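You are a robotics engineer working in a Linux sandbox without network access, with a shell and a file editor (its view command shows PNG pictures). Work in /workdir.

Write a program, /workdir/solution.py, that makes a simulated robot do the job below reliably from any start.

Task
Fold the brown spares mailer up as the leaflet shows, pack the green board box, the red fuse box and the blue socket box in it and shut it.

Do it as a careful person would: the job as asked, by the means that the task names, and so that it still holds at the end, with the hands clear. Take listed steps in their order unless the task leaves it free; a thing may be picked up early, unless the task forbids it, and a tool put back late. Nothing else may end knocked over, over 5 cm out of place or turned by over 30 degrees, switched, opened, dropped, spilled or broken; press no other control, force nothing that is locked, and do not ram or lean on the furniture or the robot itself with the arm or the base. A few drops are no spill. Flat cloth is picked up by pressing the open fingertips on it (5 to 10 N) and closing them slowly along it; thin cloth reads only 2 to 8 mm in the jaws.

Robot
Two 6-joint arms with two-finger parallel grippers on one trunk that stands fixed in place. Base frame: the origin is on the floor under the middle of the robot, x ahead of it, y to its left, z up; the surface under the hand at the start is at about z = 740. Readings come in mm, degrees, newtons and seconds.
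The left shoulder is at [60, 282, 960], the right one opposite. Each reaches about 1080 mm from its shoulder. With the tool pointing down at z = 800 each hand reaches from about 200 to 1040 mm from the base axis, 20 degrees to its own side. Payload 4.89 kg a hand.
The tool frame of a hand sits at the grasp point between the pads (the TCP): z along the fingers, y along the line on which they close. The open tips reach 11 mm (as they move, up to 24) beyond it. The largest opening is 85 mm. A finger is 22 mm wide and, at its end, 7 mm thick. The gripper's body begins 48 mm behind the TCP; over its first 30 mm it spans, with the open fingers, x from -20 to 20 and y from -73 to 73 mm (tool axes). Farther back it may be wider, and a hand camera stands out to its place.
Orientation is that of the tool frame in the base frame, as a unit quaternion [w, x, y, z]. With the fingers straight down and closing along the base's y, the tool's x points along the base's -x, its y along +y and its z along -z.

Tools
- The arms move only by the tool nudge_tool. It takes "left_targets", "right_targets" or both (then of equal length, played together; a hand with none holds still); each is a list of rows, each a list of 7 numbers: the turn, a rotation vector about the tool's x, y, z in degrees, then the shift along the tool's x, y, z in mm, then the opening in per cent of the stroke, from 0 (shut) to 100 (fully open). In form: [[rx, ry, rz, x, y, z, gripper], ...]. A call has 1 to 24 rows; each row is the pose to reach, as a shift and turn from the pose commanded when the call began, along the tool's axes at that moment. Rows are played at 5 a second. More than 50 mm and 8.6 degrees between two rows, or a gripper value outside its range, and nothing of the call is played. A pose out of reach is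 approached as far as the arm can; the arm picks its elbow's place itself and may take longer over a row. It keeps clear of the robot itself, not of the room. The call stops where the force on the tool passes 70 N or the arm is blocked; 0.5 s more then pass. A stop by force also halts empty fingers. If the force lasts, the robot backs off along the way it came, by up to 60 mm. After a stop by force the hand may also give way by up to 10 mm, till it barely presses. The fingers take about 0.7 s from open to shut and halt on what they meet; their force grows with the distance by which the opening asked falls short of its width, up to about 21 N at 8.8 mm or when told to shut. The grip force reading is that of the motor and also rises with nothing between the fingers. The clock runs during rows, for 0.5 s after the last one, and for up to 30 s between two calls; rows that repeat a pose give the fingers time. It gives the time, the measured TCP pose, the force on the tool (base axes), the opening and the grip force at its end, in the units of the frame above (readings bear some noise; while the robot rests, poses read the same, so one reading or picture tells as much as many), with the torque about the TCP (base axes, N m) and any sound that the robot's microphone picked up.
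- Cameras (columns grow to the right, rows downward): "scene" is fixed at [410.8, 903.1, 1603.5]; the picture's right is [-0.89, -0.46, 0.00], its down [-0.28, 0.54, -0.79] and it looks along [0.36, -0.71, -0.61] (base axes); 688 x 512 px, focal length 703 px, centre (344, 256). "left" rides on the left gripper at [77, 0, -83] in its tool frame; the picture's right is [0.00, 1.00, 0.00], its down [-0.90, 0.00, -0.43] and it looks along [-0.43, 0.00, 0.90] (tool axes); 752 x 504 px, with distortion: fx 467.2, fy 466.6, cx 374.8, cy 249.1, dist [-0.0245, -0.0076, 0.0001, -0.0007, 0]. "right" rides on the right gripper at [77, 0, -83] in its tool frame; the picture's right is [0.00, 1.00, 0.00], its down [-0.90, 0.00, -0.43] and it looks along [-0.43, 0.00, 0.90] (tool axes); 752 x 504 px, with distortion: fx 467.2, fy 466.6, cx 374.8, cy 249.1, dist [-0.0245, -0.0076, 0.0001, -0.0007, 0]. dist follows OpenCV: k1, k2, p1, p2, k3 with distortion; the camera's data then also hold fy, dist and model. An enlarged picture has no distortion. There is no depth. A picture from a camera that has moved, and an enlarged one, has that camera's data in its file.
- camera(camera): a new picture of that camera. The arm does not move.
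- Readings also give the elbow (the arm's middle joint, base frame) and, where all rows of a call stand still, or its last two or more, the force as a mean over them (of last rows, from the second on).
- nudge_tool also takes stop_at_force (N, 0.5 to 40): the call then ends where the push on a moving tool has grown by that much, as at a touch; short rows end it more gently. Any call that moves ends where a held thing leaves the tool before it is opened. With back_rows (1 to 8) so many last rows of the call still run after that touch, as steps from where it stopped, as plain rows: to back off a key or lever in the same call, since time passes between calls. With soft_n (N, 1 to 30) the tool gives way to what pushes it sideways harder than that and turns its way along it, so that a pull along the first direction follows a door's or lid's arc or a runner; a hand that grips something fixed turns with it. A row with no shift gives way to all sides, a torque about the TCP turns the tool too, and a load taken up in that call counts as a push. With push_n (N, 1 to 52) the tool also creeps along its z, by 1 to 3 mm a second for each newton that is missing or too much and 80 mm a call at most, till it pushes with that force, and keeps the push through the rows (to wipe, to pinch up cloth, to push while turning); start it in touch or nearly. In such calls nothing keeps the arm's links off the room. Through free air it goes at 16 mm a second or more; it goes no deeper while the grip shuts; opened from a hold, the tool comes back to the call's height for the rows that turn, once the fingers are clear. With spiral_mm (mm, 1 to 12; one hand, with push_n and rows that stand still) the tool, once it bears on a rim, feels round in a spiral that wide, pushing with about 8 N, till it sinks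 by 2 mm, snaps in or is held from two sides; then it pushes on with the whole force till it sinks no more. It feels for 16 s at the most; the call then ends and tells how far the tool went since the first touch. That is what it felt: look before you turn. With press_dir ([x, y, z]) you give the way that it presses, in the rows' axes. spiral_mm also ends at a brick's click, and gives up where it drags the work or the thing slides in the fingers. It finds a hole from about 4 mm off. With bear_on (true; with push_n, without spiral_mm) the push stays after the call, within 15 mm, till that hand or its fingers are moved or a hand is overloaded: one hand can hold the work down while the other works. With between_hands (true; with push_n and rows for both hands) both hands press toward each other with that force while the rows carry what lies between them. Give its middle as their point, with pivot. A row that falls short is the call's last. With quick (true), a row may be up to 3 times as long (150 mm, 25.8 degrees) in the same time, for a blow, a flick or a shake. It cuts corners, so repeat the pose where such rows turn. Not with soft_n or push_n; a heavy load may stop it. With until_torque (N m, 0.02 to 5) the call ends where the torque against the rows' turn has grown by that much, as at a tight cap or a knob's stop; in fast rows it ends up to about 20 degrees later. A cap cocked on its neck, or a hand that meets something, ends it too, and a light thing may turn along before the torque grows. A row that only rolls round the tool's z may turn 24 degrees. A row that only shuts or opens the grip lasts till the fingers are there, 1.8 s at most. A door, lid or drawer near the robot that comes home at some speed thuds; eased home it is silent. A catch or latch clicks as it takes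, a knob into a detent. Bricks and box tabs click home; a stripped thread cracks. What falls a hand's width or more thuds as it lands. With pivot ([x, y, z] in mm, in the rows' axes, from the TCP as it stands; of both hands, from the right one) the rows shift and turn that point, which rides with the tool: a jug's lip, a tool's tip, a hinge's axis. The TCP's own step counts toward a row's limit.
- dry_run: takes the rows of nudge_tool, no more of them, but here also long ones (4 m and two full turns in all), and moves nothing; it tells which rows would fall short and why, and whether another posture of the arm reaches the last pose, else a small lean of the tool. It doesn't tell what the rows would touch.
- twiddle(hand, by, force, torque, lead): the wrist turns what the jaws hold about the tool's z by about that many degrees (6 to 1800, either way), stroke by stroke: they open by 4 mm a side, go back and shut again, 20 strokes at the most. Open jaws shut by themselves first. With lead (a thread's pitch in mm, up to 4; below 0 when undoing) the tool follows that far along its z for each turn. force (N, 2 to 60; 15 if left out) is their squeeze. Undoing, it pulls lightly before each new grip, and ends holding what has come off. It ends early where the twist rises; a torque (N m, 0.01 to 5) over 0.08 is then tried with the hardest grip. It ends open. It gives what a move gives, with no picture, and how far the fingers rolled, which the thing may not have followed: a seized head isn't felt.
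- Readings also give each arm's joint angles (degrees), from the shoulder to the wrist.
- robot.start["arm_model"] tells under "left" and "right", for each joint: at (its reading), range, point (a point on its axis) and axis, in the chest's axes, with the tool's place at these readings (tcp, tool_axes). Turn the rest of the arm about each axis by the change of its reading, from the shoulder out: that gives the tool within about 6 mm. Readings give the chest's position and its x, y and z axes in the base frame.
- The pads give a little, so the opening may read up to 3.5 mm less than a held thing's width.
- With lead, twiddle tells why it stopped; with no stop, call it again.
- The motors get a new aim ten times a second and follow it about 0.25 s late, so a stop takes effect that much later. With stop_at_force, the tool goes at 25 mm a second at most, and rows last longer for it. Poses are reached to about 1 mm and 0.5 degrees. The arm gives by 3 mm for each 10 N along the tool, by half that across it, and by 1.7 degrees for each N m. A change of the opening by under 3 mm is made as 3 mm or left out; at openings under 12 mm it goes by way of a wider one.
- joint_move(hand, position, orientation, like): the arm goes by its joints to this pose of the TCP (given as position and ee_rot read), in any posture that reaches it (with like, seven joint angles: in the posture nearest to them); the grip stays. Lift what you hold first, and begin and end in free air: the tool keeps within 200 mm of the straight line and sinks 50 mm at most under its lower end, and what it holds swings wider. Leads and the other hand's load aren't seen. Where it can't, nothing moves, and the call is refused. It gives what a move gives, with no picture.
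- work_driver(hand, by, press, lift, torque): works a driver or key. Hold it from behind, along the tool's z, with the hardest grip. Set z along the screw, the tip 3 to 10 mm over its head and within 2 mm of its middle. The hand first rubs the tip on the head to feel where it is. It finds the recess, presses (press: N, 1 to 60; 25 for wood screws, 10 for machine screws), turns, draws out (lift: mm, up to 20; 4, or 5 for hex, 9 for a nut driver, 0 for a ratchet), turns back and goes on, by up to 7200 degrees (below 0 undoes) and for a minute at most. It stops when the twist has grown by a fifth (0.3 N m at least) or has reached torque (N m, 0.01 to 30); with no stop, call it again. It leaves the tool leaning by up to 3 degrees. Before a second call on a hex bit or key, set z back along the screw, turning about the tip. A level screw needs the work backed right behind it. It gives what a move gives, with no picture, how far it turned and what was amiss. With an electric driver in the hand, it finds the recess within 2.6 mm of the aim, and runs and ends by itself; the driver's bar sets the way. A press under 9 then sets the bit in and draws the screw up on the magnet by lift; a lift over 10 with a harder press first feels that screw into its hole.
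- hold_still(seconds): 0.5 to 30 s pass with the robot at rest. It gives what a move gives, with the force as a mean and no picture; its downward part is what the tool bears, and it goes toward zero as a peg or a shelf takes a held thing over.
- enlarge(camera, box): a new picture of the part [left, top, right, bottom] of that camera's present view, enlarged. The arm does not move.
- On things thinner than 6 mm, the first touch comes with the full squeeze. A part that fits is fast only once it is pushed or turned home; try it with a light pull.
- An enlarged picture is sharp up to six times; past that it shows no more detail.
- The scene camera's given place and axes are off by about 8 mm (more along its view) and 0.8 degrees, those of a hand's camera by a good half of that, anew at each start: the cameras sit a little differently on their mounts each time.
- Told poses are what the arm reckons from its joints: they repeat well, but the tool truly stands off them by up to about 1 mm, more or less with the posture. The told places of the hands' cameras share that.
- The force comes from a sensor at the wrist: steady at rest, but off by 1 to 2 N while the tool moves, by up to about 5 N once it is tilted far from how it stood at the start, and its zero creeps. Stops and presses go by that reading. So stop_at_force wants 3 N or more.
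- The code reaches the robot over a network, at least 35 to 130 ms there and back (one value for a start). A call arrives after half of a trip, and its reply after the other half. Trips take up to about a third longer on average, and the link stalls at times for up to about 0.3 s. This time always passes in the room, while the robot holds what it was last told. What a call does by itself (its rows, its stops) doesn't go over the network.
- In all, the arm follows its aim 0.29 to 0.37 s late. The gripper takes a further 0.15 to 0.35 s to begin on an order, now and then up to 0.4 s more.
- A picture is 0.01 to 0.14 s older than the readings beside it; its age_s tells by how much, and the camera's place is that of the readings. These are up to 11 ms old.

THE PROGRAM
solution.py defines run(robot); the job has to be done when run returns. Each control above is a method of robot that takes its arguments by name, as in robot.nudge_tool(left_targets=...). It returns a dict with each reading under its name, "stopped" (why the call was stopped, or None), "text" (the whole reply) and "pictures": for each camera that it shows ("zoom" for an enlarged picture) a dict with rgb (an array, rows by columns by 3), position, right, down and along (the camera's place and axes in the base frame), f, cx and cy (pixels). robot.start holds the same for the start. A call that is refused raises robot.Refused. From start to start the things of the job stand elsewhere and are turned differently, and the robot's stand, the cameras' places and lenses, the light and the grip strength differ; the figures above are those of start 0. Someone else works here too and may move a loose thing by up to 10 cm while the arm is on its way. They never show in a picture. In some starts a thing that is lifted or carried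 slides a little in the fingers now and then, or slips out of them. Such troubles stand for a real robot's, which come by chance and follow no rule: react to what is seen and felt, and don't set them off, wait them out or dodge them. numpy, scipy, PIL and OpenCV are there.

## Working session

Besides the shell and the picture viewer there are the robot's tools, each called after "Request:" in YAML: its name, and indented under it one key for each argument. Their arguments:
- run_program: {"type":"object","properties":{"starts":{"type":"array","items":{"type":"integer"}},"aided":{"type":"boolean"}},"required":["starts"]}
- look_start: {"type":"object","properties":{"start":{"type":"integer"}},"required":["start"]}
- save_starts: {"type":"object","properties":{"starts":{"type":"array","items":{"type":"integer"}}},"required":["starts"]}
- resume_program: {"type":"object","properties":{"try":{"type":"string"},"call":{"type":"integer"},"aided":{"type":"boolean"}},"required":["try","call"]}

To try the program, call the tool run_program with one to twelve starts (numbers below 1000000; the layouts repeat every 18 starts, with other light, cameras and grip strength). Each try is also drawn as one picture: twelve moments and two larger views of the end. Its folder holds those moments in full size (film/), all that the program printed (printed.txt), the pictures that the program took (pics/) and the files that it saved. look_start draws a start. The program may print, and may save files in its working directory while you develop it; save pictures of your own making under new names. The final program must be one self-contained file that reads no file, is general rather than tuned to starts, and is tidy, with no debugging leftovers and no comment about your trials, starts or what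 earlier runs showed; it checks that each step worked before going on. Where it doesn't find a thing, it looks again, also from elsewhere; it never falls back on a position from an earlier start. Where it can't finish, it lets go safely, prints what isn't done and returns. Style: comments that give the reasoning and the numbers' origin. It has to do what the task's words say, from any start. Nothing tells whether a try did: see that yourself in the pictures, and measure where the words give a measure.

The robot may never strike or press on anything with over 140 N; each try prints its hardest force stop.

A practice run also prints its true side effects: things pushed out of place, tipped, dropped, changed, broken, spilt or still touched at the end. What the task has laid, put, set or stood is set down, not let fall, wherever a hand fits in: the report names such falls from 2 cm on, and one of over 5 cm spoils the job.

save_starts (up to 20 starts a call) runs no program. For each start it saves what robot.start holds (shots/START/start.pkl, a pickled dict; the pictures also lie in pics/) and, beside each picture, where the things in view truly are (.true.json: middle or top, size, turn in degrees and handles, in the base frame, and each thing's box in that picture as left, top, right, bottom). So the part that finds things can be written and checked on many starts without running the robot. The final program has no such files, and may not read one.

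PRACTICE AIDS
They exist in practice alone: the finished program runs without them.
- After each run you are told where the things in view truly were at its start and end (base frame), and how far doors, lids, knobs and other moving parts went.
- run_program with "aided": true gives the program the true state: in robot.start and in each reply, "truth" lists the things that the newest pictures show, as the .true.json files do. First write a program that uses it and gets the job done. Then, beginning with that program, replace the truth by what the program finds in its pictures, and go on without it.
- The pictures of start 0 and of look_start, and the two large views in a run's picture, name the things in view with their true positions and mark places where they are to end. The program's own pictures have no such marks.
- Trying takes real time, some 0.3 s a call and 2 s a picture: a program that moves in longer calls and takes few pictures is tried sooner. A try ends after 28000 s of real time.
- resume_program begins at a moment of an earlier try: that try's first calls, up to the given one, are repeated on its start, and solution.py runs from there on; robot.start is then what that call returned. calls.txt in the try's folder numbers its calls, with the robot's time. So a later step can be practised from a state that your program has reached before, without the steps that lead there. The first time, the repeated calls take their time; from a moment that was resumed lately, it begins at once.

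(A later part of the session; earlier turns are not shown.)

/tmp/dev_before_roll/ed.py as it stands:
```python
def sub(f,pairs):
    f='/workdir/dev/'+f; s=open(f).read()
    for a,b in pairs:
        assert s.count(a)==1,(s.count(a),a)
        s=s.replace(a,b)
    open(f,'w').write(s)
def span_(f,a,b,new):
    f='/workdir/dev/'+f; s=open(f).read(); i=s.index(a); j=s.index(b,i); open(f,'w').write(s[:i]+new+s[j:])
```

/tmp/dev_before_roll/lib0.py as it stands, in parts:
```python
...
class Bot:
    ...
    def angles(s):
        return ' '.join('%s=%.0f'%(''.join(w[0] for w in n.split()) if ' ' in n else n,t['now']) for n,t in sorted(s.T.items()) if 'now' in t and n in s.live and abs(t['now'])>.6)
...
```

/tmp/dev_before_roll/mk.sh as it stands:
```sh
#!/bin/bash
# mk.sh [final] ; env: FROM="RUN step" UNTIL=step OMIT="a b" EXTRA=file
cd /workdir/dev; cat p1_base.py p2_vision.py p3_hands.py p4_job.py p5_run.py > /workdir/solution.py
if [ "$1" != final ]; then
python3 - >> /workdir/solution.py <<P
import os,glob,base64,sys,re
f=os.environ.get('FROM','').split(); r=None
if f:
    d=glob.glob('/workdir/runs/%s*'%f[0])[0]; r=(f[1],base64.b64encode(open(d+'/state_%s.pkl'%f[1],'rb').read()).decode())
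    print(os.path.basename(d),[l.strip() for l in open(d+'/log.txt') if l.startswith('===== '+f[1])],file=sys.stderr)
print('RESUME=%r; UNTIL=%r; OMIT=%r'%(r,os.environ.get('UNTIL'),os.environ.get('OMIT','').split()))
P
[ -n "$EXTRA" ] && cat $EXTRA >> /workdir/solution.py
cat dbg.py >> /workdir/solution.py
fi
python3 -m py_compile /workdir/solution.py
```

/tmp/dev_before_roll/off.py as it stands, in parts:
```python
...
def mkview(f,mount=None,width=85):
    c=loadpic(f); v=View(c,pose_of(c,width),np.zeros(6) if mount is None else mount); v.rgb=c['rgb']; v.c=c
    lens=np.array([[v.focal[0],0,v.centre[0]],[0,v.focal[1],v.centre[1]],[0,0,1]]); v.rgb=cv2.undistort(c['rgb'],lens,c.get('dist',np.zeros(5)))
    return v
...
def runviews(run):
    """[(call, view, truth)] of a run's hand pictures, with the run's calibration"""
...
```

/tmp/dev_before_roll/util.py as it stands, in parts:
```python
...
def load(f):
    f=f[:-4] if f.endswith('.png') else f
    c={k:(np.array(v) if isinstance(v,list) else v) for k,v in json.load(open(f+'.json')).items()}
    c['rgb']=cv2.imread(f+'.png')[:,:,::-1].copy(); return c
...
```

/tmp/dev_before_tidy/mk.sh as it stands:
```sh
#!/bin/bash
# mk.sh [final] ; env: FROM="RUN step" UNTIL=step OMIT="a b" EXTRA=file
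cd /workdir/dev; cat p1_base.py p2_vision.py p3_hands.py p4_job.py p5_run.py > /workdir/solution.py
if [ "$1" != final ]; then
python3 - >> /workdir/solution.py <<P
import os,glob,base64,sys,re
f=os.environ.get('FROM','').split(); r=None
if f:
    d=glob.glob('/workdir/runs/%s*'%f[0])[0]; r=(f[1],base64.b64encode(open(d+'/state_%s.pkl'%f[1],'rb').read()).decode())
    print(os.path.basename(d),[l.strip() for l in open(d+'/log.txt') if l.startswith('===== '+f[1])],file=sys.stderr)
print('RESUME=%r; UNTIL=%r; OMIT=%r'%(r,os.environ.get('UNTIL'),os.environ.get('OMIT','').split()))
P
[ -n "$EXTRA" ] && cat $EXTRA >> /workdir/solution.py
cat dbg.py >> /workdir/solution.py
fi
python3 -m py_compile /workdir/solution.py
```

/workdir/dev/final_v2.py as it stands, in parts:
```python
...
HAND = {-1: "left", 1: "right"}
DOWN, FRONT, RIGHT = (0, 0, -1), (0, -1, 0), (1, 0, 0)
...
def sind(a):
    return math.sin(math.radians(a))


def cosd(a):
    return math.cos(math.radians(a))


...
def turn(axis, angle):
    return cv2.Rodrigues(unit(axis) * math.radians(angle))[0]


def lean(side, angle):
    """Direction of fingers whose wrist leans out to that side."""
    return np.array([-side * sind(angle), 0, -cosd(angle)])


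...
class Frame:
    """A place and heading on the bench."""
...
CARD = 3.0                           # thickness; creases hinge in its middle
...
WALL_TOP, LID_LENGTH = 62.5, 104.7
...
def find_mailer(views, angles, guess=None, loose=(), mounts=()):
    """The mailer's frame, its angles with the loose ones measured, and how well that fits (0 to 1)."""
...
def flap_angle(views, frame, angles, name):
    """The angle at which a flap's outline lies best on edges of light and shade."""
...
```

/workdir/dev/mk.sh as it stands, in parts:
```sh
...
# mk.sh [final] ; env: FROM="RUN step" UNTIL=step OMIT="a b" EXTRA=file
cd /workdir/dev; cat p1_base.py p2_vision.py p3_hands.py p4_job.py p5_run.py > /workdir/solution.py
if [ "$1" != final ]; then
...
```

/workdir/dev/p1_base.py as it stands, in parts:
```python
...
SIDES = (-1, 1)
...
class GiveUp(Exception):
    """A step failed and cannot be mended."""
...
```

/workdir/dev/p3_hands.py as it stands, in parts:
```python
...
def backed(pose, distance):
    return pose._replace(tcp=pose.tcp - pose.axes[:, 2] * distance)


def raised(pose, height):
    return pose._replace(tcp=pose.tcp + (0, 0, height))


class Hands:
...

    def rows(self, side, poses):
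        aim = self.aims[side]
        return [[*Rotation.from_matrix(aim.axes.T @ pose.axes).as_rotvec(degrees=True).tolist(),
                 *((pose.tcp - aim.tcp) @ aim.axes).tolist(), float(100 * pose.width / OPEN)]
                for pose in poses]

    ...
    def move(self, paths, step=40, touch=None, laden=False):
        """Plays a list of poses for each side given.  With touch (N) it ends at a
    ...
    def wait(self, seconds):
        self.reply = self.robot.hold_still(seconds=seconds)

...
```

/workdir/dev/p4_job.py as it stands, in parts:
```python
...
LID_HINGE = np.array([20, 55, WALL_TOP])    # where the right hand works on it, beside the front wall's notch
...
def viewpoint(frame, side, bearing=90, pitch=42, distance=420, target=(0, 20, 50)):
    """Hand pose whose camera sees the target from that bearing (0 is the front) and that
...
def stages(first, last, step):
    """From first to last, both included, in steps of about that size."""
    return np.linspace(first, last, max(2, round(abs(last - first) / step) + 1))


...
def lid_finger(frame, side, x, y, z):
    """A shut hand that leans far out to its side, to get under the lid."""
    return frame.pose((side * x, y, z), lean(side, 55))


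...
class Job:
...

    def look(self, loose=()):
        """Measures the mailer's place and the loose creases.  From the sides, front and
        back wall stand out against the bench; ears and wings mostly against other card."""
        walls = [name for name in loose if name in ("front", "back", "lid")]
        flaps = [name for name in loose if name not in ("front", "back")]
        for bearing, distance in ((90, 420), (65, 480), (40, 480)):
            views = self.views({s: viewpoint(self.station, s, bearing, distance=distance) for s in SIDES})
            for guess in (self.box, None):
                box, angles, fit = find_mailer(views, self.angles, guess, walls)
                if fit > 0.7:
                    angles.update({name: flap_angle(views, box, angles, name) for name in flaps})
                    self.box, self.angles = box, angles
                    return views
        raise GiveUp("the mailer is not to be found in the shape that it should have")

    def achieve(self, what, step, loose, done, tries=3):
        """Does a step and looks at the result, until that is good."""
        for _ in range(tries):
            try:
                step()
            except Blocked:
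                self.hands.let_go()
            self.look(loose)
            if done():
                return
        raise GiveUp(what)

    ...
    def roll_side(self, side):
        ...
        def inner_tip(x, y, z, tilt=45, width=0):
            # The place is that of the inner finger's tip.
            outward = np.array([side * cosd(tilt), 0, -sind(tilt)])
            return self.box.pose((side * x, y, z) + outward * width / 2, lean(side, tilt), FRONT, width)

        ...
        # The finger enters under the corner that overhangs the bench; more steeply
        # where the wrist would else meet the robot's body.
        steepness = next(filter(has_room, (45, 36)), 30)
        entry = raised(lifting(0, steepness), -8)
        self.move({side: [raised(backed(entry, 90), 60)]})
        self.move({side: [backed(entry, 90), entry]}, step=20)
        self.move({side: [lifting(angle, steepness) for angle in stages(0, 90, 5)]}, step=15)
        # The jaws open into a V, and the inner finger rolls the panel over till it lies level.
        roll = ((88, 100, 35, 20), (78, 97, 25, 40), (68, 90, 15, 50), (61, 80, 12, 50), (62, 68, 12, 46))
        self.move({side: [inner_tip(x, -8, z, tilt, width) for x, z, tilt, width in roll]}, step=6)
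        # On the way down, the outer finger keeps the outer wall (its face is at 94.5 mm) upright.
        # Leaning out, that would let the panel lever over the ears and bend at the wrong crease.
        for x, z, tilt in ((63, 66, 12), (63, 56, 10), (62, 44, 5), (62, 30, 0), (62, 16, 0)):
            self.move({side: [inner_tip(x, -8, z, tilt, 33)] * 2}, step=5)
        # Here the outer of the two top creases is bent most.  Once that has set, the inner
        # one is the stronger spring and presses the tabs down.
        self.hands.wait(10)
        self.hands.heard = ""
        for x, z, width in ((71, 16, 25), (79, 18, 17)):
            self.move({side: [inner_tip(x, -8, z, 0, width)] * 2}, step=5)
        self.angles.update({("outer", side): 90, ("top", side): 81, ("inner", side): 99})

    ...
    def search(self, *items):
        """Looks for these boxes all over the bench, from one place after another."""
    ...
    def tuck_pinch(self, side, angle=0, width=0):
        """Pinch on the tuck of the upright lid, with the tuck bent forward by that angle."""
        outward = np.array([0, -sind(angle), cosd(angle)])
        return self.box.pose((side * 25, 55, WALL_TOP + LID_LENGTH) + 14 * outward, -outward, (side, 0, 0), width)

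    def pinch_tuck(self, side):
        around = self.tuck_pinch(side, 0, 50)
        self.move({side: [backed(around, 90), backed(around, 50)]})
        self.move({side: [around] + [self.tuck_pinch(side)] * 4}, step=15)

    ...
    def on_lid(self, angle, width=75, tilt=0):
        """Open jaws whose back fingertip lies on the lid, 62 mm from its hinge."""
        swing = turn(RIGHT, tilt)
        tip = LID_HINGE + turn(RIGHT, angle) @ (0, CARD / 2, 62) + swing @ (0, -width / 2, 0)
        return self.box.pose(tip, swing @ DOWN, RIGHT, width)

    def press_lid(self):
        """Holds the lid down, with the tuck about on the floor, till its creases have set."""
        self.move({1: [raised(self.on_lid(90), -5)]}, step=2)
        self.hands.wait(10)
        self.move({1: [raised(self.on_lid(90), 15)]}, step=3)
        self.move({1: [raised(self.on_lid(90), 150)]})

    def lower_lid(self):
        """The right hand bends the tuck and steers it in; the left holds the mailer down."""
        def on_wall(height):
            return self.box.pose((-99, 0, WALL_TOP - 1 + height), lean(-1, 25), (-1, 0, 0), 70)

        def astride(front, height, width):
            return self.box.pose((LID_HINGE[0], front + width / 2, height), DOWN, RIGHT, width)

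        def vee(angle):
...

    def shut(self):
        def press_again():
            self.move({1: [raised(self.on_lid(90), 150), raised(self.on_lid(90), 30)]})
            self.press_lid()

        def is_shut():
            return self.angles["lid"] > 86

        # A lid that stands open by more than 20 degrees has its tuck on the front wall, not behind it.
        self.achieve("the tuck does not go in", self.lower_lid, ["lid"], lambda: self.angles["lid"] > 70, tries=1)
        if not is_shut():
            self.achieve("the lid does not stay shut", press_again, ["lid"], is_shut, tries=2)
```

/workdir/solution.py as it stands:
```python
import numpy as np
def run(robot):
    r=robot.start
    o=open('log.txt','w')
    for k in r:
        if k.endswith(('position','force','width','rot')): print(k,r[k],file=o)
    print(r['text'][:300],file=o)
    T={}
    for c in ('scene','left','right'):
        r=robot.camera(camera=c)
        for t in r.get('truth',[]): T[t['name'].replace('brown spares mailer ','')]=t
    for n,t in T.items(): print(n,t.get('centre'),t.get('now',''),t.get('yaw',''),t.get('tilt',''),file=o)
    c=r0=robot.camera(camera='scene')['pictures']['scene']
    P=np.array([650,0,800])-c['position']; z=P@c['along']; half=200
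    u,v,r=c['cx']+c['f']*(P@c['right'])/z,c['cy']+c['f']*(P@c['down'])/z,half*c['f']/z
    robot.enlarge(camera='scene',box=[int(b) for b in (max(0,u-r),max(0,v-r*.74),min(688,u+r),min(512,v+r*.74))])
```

```bash
cd /workdir; cat dev/ed.py; cat > /tmp/e.py <<'E'
exec(open('/workdir/dev/ed.py').read())
sub('p4_job.py',[
('''        walls = [name for name in loose if name in ("front", "back", "lid")]
        flaps = [name for name in loose if name not in ("front", "back")]
''','''        walls = [name for name in loose if name in ("front", "back", "lid", "tuck")]
        flaps = [name for name in loose if name not in ("front", "back", "tuck")]
'''),
('''(78, 97, 25, 40), (68, 90, 15, 50), (61, 80, 12, 50), (62, 68, 12, 46))''','''(78, 97, 25, 40), (68, 90, 20, 50), (61, 80, 20, 50), (62, 67, 20, 48))'''),
('''        for x, z, tilt in ((63, 66, 12), (63, 56, 10), (62, 44, 5), (62, 30, 0), (62, 16, 0)):
            self.move({side: [inner_tip(x, -8, z, tilt, 33)] * 2}, step=5)
''','''        # The hand's lean puts that finger's tip 10 mm under the wall's top edge before it closes in.
        for x, z, tilt in ((64, 64, 20), (63, 56, 12), (62, 44, 5), (62, 30, 0), (62, 16, 0)):
            down = inner_tip(x, -8, z, tilt, 33)
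            self.move({side: [down] * 2}, step=5)
            # Bending the crease takes about 6 N; far more means that the tip has caught on that edge.
            if self.hands.support(side) > 13:
                wide = inner_tip(x, -8, z, tilt, 50)
                self.move({side: [raised(wide, 12)] * 4 + [wide] * 2 + [down] * 3}, step=5)
'''),
])
span_('p4_job.py','    def lower_lid(self):','    def shut(self):','''    def on_wall(self, height):
        """The left hand's open fingertips on the left wall, clear of the lid."""
        return self.box.pose((-99, 0, WALL_TOP - 1 + height), lean(-1, 25), (-1, 0, 0), 70)

    def hold_down(self):
        self.move({-1: [self.on_wall(60), self.on_wall(8)]})
        self.move({-1: [self.on_wall(-8)]}, step=3)

    def bend_tuck(self):
        """The tuck is bent only to a right angle: its springing back keeps the lid shut."""
        self.hold_down()
        self.pinch_tuck(1)
        self.move({1: [self.tuck_pinch(1, angle) for angle in stages(5, 90, 5)]})
        self.hands.wait(3)
        eased = self.tuck_pinch(1, 55, 25)
        self.move({1: [self.tuck_pinch(1, 90, 25)] * 3 + [eased, backed(eased, 70)]})
        self.move({-1: [self.on_wall(150)]})
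        self.angles["tuck"] = 50

    def lower_lid(self):
        """The right hand steers the tuck in behind the front wall, from wherever the lid stands."""
        # Past 58 degrees the tuck no longer swings in over that wall, so the jaws rather lift the lid a little.
        start = np.clip(self.angles["lid"] - 5, 0, 48)

        def astride(front, beyond, width):
            # The front tip's place is measured from the ridge, across and along the lid.
            swing = turn(RIGHT, start)
            tips = swing @ (0, width / 2 - front, LID_LENGTH + beyond)
            return self.box.pose(LID_HINGE + tips, swing @ DOWN, RIGHT, width)

        def vee(angle):
            # The jaws straddle the ridge: the front tip holds the tuck at 114 degrees, 35 mm
            # from its crease, the back tip lies on the lid.  From 38 degrees on they turn with it.
            lid = min(angle, 38)
            ridge = LID_LENGTH * np.array([-sind(lid), cosd(lid)])
            tuck = lid + 114
            front, height = ridge + (-35 * sind(tuck) - CARD / 2 * cosd(tuck), 35 * cosd(tuck) - CARD / 2 * sind(tuck))
            back = ridge[0] + (max(ridge[1] - height, 0) * sind(lid) + CARD / 2) / cosd(lid)
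            swing = turn(RIGHT, angle - lid)
            return self.box.pose(LID_HINGE + swing @ (0, (front + back) / 2, height), swing @ DOWN, RIGHT, back - front)

        self.hold_down()
        self.move({1: [astride(40, 93, 60), astride(35, 48, 60)]})
        self.move({1: [astride(35, 23, 55), astride(38, 8, 52), astride(38, -4, 48), astride(36, -15, 42)]}, step=6)
        for angle in (10, 20, 30, 40, 48, 54, 58, 62, 67):
            if angle > start + 3:
                self.move({1: [vee(angle - 3), vee(angle)]}, step=5)
        # The tuck's edge is behind the front wall now, so the front finger can leave it.
        for pose in (self.on_lid(68, 48, 15), self.on_lid(70, 60), self.on_lid(78), self.on_lid(86), self.on_lid(90)):
            self.move({1: [pose] * 2}, step=4)
        self.press_lid()
        self.move({-1: [self.on_wall(150)]})
        self.angles.update(lid=90, tuck=90)

''')
sub('p4_job.py',[
('''        # A lid that stands open by more than 20 degrees has its tuck on the front wall, not behind it.
        self.achieve("the tuck does not go in", self.lower_lid, ["lid"], lambda: self.angles["lid"] > 70, tries=1)
''','''        loose = ["lid", "tuck"]
        self.achieve("the tuck does not stay bent", self.bend_tuck, loose, lambda: self.angles["tuck"] > 25)
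        # With its tuck outside the front wall, the lid springs back to about 55 degrees.
        self.achieve("the tuck does not go in", self.lower_lid, loose, lambda: self.angles["lid"] > 70)
''')])
sub('p3_hands.py',[('''    def rows(self, side, poses):''','''    def support(self, side):
        """The upward force on that hand."""
        return self.reply[HAND[side] + "_wrist_force"][2]

    def rows(self, side, poses):''')])
E
python3 /tmp/e.py; git diff --no-index --stat dev/final_v2.py solution.py >/dev/null; sed -n '/def shut/,$p' dev/p4_job.py; awk 'length>120' dev/p*.py
cat > /tmp/t.py <<'E'
exec(open('/workdir/dev/off.py').read())
d='/workdir/runs/065_start7021/pics/'
M={-1:np.array([0.5,-5.5,-4,-0.3,-0.5,0.1]),1:np.array([0.1,-1,-7.9,-0.4,-0.2,-0.6])}
A={'front': 90, 'back': 90, ('front ear', -1): 88, ('back ear', -1): 88, ('front ear', 1): 88, ('back ear', 1): 88, ('outer', -1): 90, ('top', -1): 81, ('inner', -1): 99, ('wing', -1): 98, ('outer', 1): 90, ('top', 1): 81, ('inner', 1): 99, ('wing', 1): 95}
V=[mkview(d+'341_left',M[-1]),mkview(d+'342_right',M[1])]
for g in ((90,90),(2,50)):
    A['lid'],A['tuck']=g
    box,a,fit=find_mailer(V,A,Frame(655,3,-91),['lid','tuck']); print(box.x,box.y,box.yaw,a['lid'],a['tuck'],fit,flap_angle(V,box,a,'lid'))
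# shut state in the good tries
for r in sorted(glob.glob('/workdir/runs/0[56][0-9]_*')):
    if not os.path.exists(r+'/state_shut.pkl') or not os.path.exists(r+'/pics.pkl') or 'FLAP lid' not in open(r+'/log.txt').read(): continue
    W=runviews(os.path.basename(r))[-2:]; V=[w[1]() for w in W]; T={**W[0][2],**W[1][2]}
    st={k[1]:v for k,v in pickle.load(open(r+'/state_shut.pkl','rb'))[1]}
    A['lid'],A['tuck']=90,90
    box,a,fit=find_mailer(V,A,Frame(*st['box'][1:]),['lid','tuck']); print(os.path.basename(r),'%.0f %.0f %.2f'%(a['lid'],a['tuck'],fit),flap_angle(V,box,a,'lid'),T.get('lid',{}).get('now'))
E
python3 /tmp/t.py
```

```text
def sub(f,pairs):
    f='/workdir/dev/'+f; s=open(f).read()
    for a,b in pairs:
        assert s.count(a)==1,(s.count(a),a)
        s=s.replace(a,b)
    open(f,'w').write(s)
def span_(f,a,b,new):
    f='/workdir/dev/'+f; s=open(f).read(); i=s.index(a); j=s.index(b,i); open(f,'w').write(s[:i]+new+s[j:])
    def shut(self):
        def press_again():
            self.move({1: [raised(self.on_lid(90), 150), raised(self.on_lid(90), 30)]})
            self.press_lid()

        def is_shut():
            return self.angles["lid"] > 86

        loose = ["lid", "tuck"]
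        self.achieve("the tuck does not stay bent", self.bend_tuck, loose, lambda: self.angles["tuck"] > 25)
        # With its tuck outside the front wall, the lid springs back to about 55 degrees.
        self.achieve("the tuck does not go in", self.lower_lid, loose, lambda: self.angles["lid"] > 70)
        if not is_shut():
            self.achieve("the lid does not stay shut", press_again, ["lid"], is_shut, tries=2)
664.3396359697289 -0.6029327620405777 -90.83183874928403 53.571737673270256 48.3352950335265 0.9892008639308856 94
664.3396359697289 -0.6029327620405777 -90.83183874928403 53.571737673270256 48.3352950335265 0.9892008639308856 94
050_start1027 78 94 0.91 88 None
050_start1036 84 91 0.99 90 None
054_start100 82 90 0.91 94 None
054_start101 83 90 0.98 92 None
054_start102 77 94 0.91 92 90.5
054_start103 80 86 0.95 90 None
054_start104 79 93 0.93 92 None
054_start105 83 91 0.99 90 None
054_start106 79 94 0.93 92 None
054_start107 78 94 0.93 92 None
054_start112 79 94 0.94 88 None
055_start113 82 91 0.98 92 None
056_start113 78 89 0.93 92 91.4
063_start13 80 86 0.94 92 None
063_start211 77 89 0.93 92 None
063_start29 80 93 0.93 92 None
066_start310 78 95 0.92 92 None
066_start7021 77 95 0.92 92 Nonebash: git: command not found
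```

```bash
cd /workdir; cat > /tmp/e.py <<'E'
exec(open('/workdir/dev/ed.py').read())
span_('p4_job.py','    def look(self, loose=()):','    def achieve(','''    def look(self, loose=()):
        """Measures the mailer's place and the loose creases.  From the sides, walls, lid and tuck
        stand out against the bench; ears, wings and a lid that is nearly shut only against card."""
        outlined = [name for name in loose if name in ("front", "back", "lid", "tuck")]
        for bearing, distance in ((90, 420), (65, 480), (40, 480)):
            views = self.views({s: viewpoint(self.station, s, bearing, distance=distance) for s in SIDES})
            for guess in (self.box, None):
                box, angles, fit = find_mailer(views, self.angles, guess, outlined)
                if fit > 0.7:
                    flaps = [name for name in loose if name not in outlined or name == "lid" and angles[name] > 70]
                    angles.update({name: flap_angle(views, box, angles, name) for name in flaps})
                    self.box, self.angles = box, angles
                    return
        raise GiveUp("the mailer is not to be found in the shape that it should have")

''')
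E
python3 /tmp/e.py; grep -n "self.look(" dev/p4_job.py; cat > /tmp/x.py <<'E'
def _nb(self): self.angles.update(lid=90,tuck=90)
Job.bend_tuck=_nb
E
cp runs/065_start7021/state_shut.pkl /tmp/state_shut_7021.pkl; EXTRA=/tmp/x.py FROM="065_start7021 shut" dev/mk.sh
```

```text
139:            self.look(loose)
432:            self.look(["back", "front"])
449:        self.look()
707:        self.look()
065_start7021 ['===== shut after call 263']
```

Request:
resume_program:
  try: "065_start7021"
  call: 296
  aided: true

```text
start 7021: the program ran to its end; ended at 839 s after 72 calls; force stops 0; side effects: none; picture: runs/073_start7021/film.png
truly, at the start (base frame, mm): brown spares mailer middle [819.0, 4.0, 741.0], turned 64.0 degrees; green board box middle [960.0, 376.0, 748.0], turned -15.0 degrees; brown spares mailer inside top [816.0, 5.0, 743.0], turned 64.0 degrees; red fuse box middle [876.0, -273.0, 748.0], turned 96.0 degrees; blue socket box middle [1006.0, -285.0, 748.0], turned -73.0 degrees; brown spares mailer right lid wing middle [715.0, 171.0, 741.0], turned to 0.0 degrees (shut 90.0, open 0.0); brown spares mailer right back ear middle [795.0, 142.0, 741.0], turned to 0.0 degrees (shut 90.0, open 0.0); brown spares mailer left inner wall middle [735.0, -168.0, 741.0], turned to 0.0 degrees (shut 90.0, open 0.0); brown spares mailer tuck flap middle [598.0, 113.0, 741.0], turned to -0.0 degrees (shut 90.0, open 0.0); brown spares mailer left wall top middle [749.0, -138.0, 741.0], turned to 0.0 degrees (shut 90.0, open 0.0); brown spares mailer lid middle [669.0, 78.0, 741.0], turned to -0.0 degrees (shut 90.0, open 0.0); brown spares mailer left back ear middle [694.0, -62.0, 741.0], turned to 0.0 degrees (shut 90.0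, open 0.0); brown spares mailer right inner wall middle [904.0, 175.0, 741.0], turned to 0.0 degrees (shut 90.0, open 0.0); brown spares mailer left outer wall middle [764.0, -108.0, 741.0], turned to -0.0 degrees (shut 90.0, open 0.0); brown spares mailer right wall top middle [889.0, 145.0, 741.0], turned to 0.0 degrees (shut 90.0, open 0.0); brown spares mailer left lid wing middle [623.0, -16.0, 741.0], turned to 0.0 degrees (shut 90.0, open 0.0)
truly, at the end (base frame, mm): brown spares mailer middle [712.0, -7.0, 741.0], turned -76.0 degrees; green board box middle [702.0, 31.0, 751.0], turned 14.0 degrees; brown spares mailer inside top [715.0, -6.0, 743.0], turned -76.0 degrees; red fuse box middle [691.0, -48.0, 751.0], turned 103.0 degrees; blue socket box middle [736.0, -37.0, 751.0], turned -76.0 degrees; brown spares mailer tuck flap middle [655.0, -22.0, 858.0], turned to 46.9 degrees (shut 90.0, open 0.0); brown spares mailer left lid wing middle [689.0, 69.0, 815.0], turned to 97.7 degrees (shut 90.0, open 0.0); brown spares mailer left wall top middle [689.0, 80.0, 803.0], turned to 82.0 degrees (shut 90.0, open 0.0); brown spares mailer right lid wing middle [728.0, -85.0, 815.0], turned to 97.1 degrees (shut 90.0, open 0.0); brown spares mailer right wall top middle [734.0, -95.0, 803.0], turned to 81.3 degrees (shut 90.0, open 0.0); brown spares mailer lid middle [721.0, -5.0, 833.0], turned to 53.6 degrees (shut 90.0, open 0.0); brown spares mailer left outer wall middle [688.0, 83.0, 772.0], turned to 89.6 degrees (shut 90.0, open 0.0); brown spares mailer left inner wall middle [690.0, 76.0, 773.0], turned to 97.2 degrees (shut 90.0, open 0.0); brown spares mailer right outer wall middle [735.0, -98.0, 772.0], turned to 89.6 degrees (shut 90.0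, open 0.0); brown spares mailer right inner wall middle [733.0, -91.0, 774.0], turned to 97.9 degrees (shut 90.0, open 0.0); brown spares mailer front wall middle [660.0, -21.0, 772.0], turned to 90.7 degrees (shut 90.0, open 0.0)
truly, parts that move: brown spares mailer right lid wing turns from 90 (shut) to 0 (open) degrees: 0 at the start, 0 to 97.3 on the way, 97.1 at the end; brown spares mailer right back ear turns from 90 (shut) to 0 (open) degrees: 0 at the start, 0 to 0 on the way, 0 at the end; brown spares mailer left inner wall turns from 90 (shut) to 0 (open) degrees: 0 at the start, 0 to 97.5 on the way, 97.2 at the end; brown spares mailer tuck flap turns from 90 (shut) to 0 (open) degrees: -0 at the start, -0 to 106.3 on the way, 46.9 at the end; brown spares mailer left wall top turns from 90 (shut) to 0 (open) degrees: 0 at the start, 0 to 82 on the way, 82 at the end; brown spares mailer lid turns from 90 (shut) to 0 (open) degrees: -0 at the start, -0 to 86.6 on the way, 53.6 at the end; brown spares mailer left back ear turns from 90 (shut) to 0 (open) degrees: 0 at the start, 0 to 0 on the way, 0 at the end; brown spares mailer right inner wall turns from 90 (shut) to 0 (open) degrees: 0 at the start, 0 to 98 on the way, 97.9 at the end
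Stopped: the tuck does not go in.  Not done: shutting the lid
```

```bash
cd /workdir; cut -c1-190 runs/073*/log.txt
```

```text
===== shut after call 263
264 look:726 |l -170 -41 303 F0 -1 -1 w85.2 g0.0|r 180 -34 303 F1 -1 0 w85.2 g0.1 | M 4 10 1 y0.1 t0|liw=98 llw=98 low=90 lwt=82 lid=53 rfe=90 riw=98 rlw=97 row=90 rwt=81 tf=47
SEE fit 0.98 at 664 -1 -90.8 err [0.3 0.8] -0.2 lid=54 tuck=49 | fw=91 t0.2
267 hold_down:1381 |l -98 0 70 F1 -1 0 w70.4 g0.1 | M 0 1 1 y-0.2 t0|bw=91
268 hold_down:1382 |l -99 0 60 F-1 -5 17 w70.8 g7.7 | M 0 1 1 y-0.2 t0|
269 lower_lid:1418 |l -99 0 60 F-2 -3 14 w71.6 g5.1|r 19 -62 161 F-1 -2 0 w60.4 g0.1 | M 0 1 1 y-0.2 t0|
270 lower_lid:1419 |r 21 -24 112 F0 -4 2 w42.0 g0.1 | M 2 10 1 y2.8 t0| G(-36 9 10 y-87 t0)  R(38 -13 10 y2 t0)  B(34 31 10 y2 t0) bw=89 lid=61 tf=87 STOP stopped in row 12 (left hand): the 
271 lower_lid:1419 |l -99 2 59 F0 1 14 w71.6 g5.4|r 20 -22 112 F1 -5 2 w42.0 g1.5 | M 2 11 2 y3.8 t0|tf=89
272 lower_lid:1422 |l -99 3 60 F0 -2 4 w69.6 g1.3|r 20 -16 96 F1 -3 1 w42.0 g1.5 | M 3 16 1 y4.8 t0| G(-35 14 10 y-85 t0)  R(39 -7 10 y3 t0)  B(35 37 10 y3 t0) lid=64 tf=82 STOP stopped in r
273 lower_lid:1422 |l -99 3 59 F0 2 15 w71.6 g5.9|r 20 -16 95 F0 -4 1 w42.4 g0.6 | M 3 16 1 y4.8 t0|
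274 lower_lid:1422 |l -99 3 59 F-1 2 14 w71.6 g5.7|r 20 -18 90 F-1 -3 1 w42.0 g1.1 | M 3 16 1 y4.8 t0|lid=68
275 lower_lid:1422 |l -99 3 59 F-1 2 14 w71.6 g6.0|r 20 -20 85 F-1 -3 1 w42.0 g1.3 | M 3 16 1 y4.8 t0|lid=71
276 lower_lid:1422 |l -99 3 59 F0 2 14 w71.6 g5.6|r 20 -22 78 F0 -2 1 w42.0 g0.7 | M 3 16 1 y4.8 t0|lid=75
277 lower_lid:1425 |l -99 3 59 F0 2 14 w71.6 g5.6|r 20 -25 81 F-1 -1 1 w48.0 g0.5 | M 3 16 1 y4.8 t0|lid=72 tf=65
278 lower_lid:1425 |l -99 3 59 F0 2 14 w71.6 g5.6|r 20 -33 85 F0 -1 1 w60.0 g0.3 | M 3 16 1 y4.8 t0|tf=60
279 lower_lid:1425 |l -99 3 59 F0 2 14 w71.6 g5.7|r 20 -42 77 F0 0 1 w75.6 g0.4 | M 3 16 1 y4.8 t0|lid=79
280 lower_lid:1425 |l -99 3 59 F0 2 14 w71.6 g6.2|r 20 -44 69 F1 -1 2 w75.6 g0.7 | M 3 16 1 y4.8 t0|lid=85
281 lower_lid:1425 |l -99 2 59 F0 2 14 w71.6 g6.1|r 20 -44 67 F2 0 7 w76.4 g2.8 | M 3 16 1 y4.8 t0|tf=51
282 press_lid:1371 |l -99 2 59 F0 2 14 w71.6 g5.6|r 20 -42 65 F0 3 11 w78.0 g5.2 | M 3 16 1 y4.8 t0|tf=46
283 press_lid:1372 |l -99 2 59 F0 2 14 w71.6 g5.8|r 20 -42 64 F1 2 11 w77.6 g5.3 | M 3 16 1 y4.8 t0|tf=43
284 press_lid:1373 |l -99 3 59 F0 2 14 w71.6 g5.3|r 20 -44 79 F0 0 1 w75.6 g0.9 | M 3 16 1 y4.8 t0|lid=78 tf=47
285 press_lid:1374 |l -99 3 59 F0 2 14 w71.6 g5.8|r 20 -44 214 F0 -1 0 w75.2 g0.0 | M 3 16 1 y4.8 t0|bw=91 lid=54
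286 lower_lid:1427 |l -98 1 210 F1 -2 -1 w69.2 g0.1 | M 3 16 1 y4.8 t0|
287 look:726 |l -172 -47 302 F0 -1 0 w85.2 g0.0|r 176 -43 302 F1 -1 -1 w85.2 g0.1 | M 3 16 1 y4.8 t0|
SEE fit 0.99 at 679 -4 -86.1 err [0.5 0.5] 0.1 lid=54 tuck=49 |  t0.2
290 hold_down:1381 |l -99 -1 69 F0 -1 1 w70.0 g0.1 | M 0 1 1 y0.1 t0|
291 hold_down:1382 |l -99 0 60 F1 -2 14 w71.2 g4.5 | M 0 1 1 y0.1 t0|
292 lower_lid:1418 |l -99 0 60 F1 -2 14 w71.2 g4.3|r 20 -62 160 F-2 -2 1 w60.0 g0.1 | M 0 1 1 y0.1 t0|
293 lower_lid:1419 |l -100 1 60 F0 -1 12 w70.8 g3.3|r 20 -23 112 F1 -6 2 w43.2 g0.9 | M 1 3 1 y1.1 t0| R(35 -23 10 y0 t0)  B(35 22 10 y1 t0) lid=60 tf=103
294 lower_lid:1422 |r 20 -17 101 F0 -3 1 w42.8 g0.7 | M 2 14 1 y5.1 t0| G(-36 12 10 y-84 t0)  R(39 -10 10 y4 t0)  B(35 35 10 y4 t0) lid=63 tf=82 STOP stopped in row 4 (left hand): the held t
295 lower_lid:1422 |l -100 2 59 F0 2 13 w71.6 g5.6|r 20 -16 95 F0 -4 1 w43.2 g1.2 | M 3 16 1 y5.1 t0| R(39 -8 10 y4 t0)  B(36 37 10 y5 t0) tf=80
296 lower_lid:1422 |l -100 2 59 F0 2 13 w71.6 g5.2|r 20 -18 90 F1 -3 1 w42.8 g0.6 | M 3 16 1 y5.1 t0|lid=68
297 lower_lid:1422 |l -100 2 59 F-1 1 13 w71.6 g5.1|r 20 -19 86 F0 -3 2 w42.8 g1.1 | M 3 16 1 y5.1 t0|lid=71
298 lower_lid:1422 |l -100 2 59 F0 1 13 w71.6 g5.0|r 20 -22 79 F-1 -3 1 w42.8 g0.5 | M 3 16 1 y5.1 t0|lid=76
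299 lower_lid:1425 |l -100 2 59 F0 2 13 w71.6 g5.0|r 20 -25 81 F-1 -2 0 w48.0 g0.7 | M 3 16 1 y5.1 t0|lid=72 tf=66
300 lower_lid:1425 |l -100 2 59 F0 1 13 w71.6 g4.9|r 20 -33 85 F0 0 1 w60.0 g0.5 | M 3 16 1 y5.1 t0|tf=60
301 lower_lid:1425 |l -100 2 59 F0 2 13 w71.6 g5.1|r 20 -42 77 F0 0 1 w75.6 g0.5 | M 3 16 1 y5.1 t0|lid=78
302 lower_lid:1425 |l -100 2 59 F-1 2 13 w71.6 g5.5|r 20 -44 69 F0 0 2 w75.6 g0.7 | M 3 16 1 y5.1 t0|lid=85
303 lower_lid:1425 |l -100 2 59 F0 2 13 w71.6 g5.3|r 20 -43 67 F1 0 6 w76.0 g2.3 | M 3 16 1 y5.1 t0|tf=53
304 press_lid:1371 |l -100 2 59 F0 1 12 w71.6 g5.3|r 20 -42 65 F0 2 11 w78.0 g4.9 | M 3 16 1 y5.1 t0|tf=47
305 press_lid:1372 |l -100 2 59 F0 2 13 w71.6 g5.1|r 20 -42 64 F0 2 10 w77.6 g4.8 | M 3 16 1 y6.1 t0|tf=44
306 press_lid:1373 |l -100 2 59 F0 2 12 w71.6 g5.8|r 20 -44 79 F0 0 1 w75.6 g0.8 | M 3 16 1 y6.1 t0|lid=77 tf=47
307 press_lid:1374 |l -100 2 59 F-1 2 12 w71.6 g5.4|r 20 -45 213 F0 -1 0 w75.2 g0.0 | M 3 16 1 y6.1 t0|lid=54
308 lower_lid:1427 |l -98 1 210 F1 -1 -1 w69.2 g0.1 | M 4 16 1 y6.1 t0|
309 look:726 |l -180 -47 303 F1 -1 0 w85.2 g0.0|r 168 -74 302 F0 -2 -1 w85.2 g0.2 | M 4 16 1 y6.1 t0|
SEE fit 0.97 at 695 -6 -80.4 err [0.6 0.6] 0.4 lid=54 tuck=49 |  t0.2
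312 hold_down:1381 |l -99 0 69 F0 -1 1 w70.4 g0.1 | M 1 1 1 y0.4 t0|
313 hold_down:1382 |l -99 1 60 F-3 -4 19 w64.0 g8.1 | M 1 1 1 y0.4 t0|
314 lower_lid:1418 |l -100 1 59 F-1 -2 13 w71.6 g4.5|r 20 -62 161 F-1 -2 0 w60.0 g0.0 | M 2 1 1 y-0.6 t0| G(-37 2 11 y89 t0)  R(36 -27 11 y-1 t0) 
315 lower_lid:1419 |l -99 1 59 F0 -1 11 w71.2 g4.0|r 21 -24 112 F0 -6 2 w43.2 g1.2 | M 2 1 1 y0.4 t0|lid=59 tf=103
316 lower_lid:1422 |r 21 -18 104 F0 -3 1 w42.8 g1.0 | M 4 13 1 y3.4 t0| G(-35 10 11 y-86 t0)  R(40 -14 11 y2 t0)  B(37 31 11 y3 t0) lid=62 tf=84 STOP stopped in row 3 (left hand): the held t
317 lower_lid:1422 |l -99 2 59 F1 1 11 w70.8 g4.3|r 20 -15 96 F0 -3 1 w42.8 g0.6 | M 4 16 1 y4.4 t0| G(-34 12 11 y-85 t0)  R(41 -11 11 y3 t0)  B(37 34 11 y3 t0) lid=64 tf=82
318 lower_lid:1422 |l -99 2 59 F0 2 11 w70.8 g4.2|r 20 -18 91 F1 -3 1 w43.2 g1.5 | M 4 16 1 y4.4 t0|lid=68
319 lower_lid:1422 |l -99 2 59 F1 1 11 w70.8 g4.0|r 20 -20 85 F-1 -3 1 w42.8 g1.0 | M 4 16 1 y4.4 t0|lid=71
320 lower_lid:1422 |l -99 2 59 F0 1 11 w70.8 g3.9|r 20 -21 78 F-1 -3 1 w42.8 g0.9 | M 4 16 1 y4.4 t0|lid=76
321 lower_lid:1425 |l -99 3 59 F0 1 11 w70.8 g4.3|r 20 -25 81 F-1 -2 0 w48.0 g0.4 | M 4 16 1 y4.4 t0|lid=72 tf=66
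322 lower_lid:1425 |l -99 3 59 F0 1 11 w70.8 g4.1|r 20 -32 85 F-1 0 1 w60.4 g1.1 | M 4 16 1 y4.4 t0|tf=60
323 lower_lid:1425 |l -99 3 59 F0 1 11 w70.8 g4.4|r 19 -42 77 F0 1 1 w75.6 g0.7 | M 4 16 1 y4.4 t0|lid=78
324 lower_lid:1425 |l -99 3 59 F0 1 11 w70.8 g3.9|r 20 -44 69 F0 -1 2 w75.6 g0.6 | M 4 16 1 y4.4 t0|lid=85
325 lower_lid:1425 |l -99 2 59 F0 1 11 w70.8 g3.9|r 20 -43 67 F0 0 6 w76.4 g2.4 | M 4 16 1 y4.4 t0|tf=53
326 press_lid:1371 |l -99 2 59 F0 1 11 w70.8 g4.3|r 20 -42 65 F1 2 10 w77.6 g4.7 | M 4 16 1 y4.4 t0|tf=48
327 press_lid:1372 |l -99 2 59 F0 1 11 w70.8 g4.2|r 20 -42 65 F1 2 10 w77.6 g4.4 | M 4 16 1 y4.4 t0|tf=45
328 press_lid:1373 |l -99 3 59 F0 1 11 w70.8 g4.6|r 20 -44 79 F0 0 1 w75.6 g1.0 | M 4 16 1 y4.4 t0|lid=77
329 press_lid:1374 |l -99 3 59 F-1 1 11 w70.8 g4.3|r 21 -45 214 F0 -1 0 w75.2 g0.0 | M 4 16 1 y4.4 t0|lid=54
330 lower_lid:1427 |l -99 0 210 F1 -1 -1 w68.8 g0.1 | M 4 16 1 y4.4 t0|
331 look:726 |l -189 -45 302 F0 -1 -1 w84.8 g0.1|r 156 -104 302 F1 -1 -1 w85.2 g0.0 | M 4 16 1 y4.4 t0|
SEE fit 0.99 at 712 -7 -75.7 err [0.1 0.4] -0.3 lid=54 tuck=48 |  t0.2
FAILED shut GiveUp('the tuck does not go in')
END 335
```

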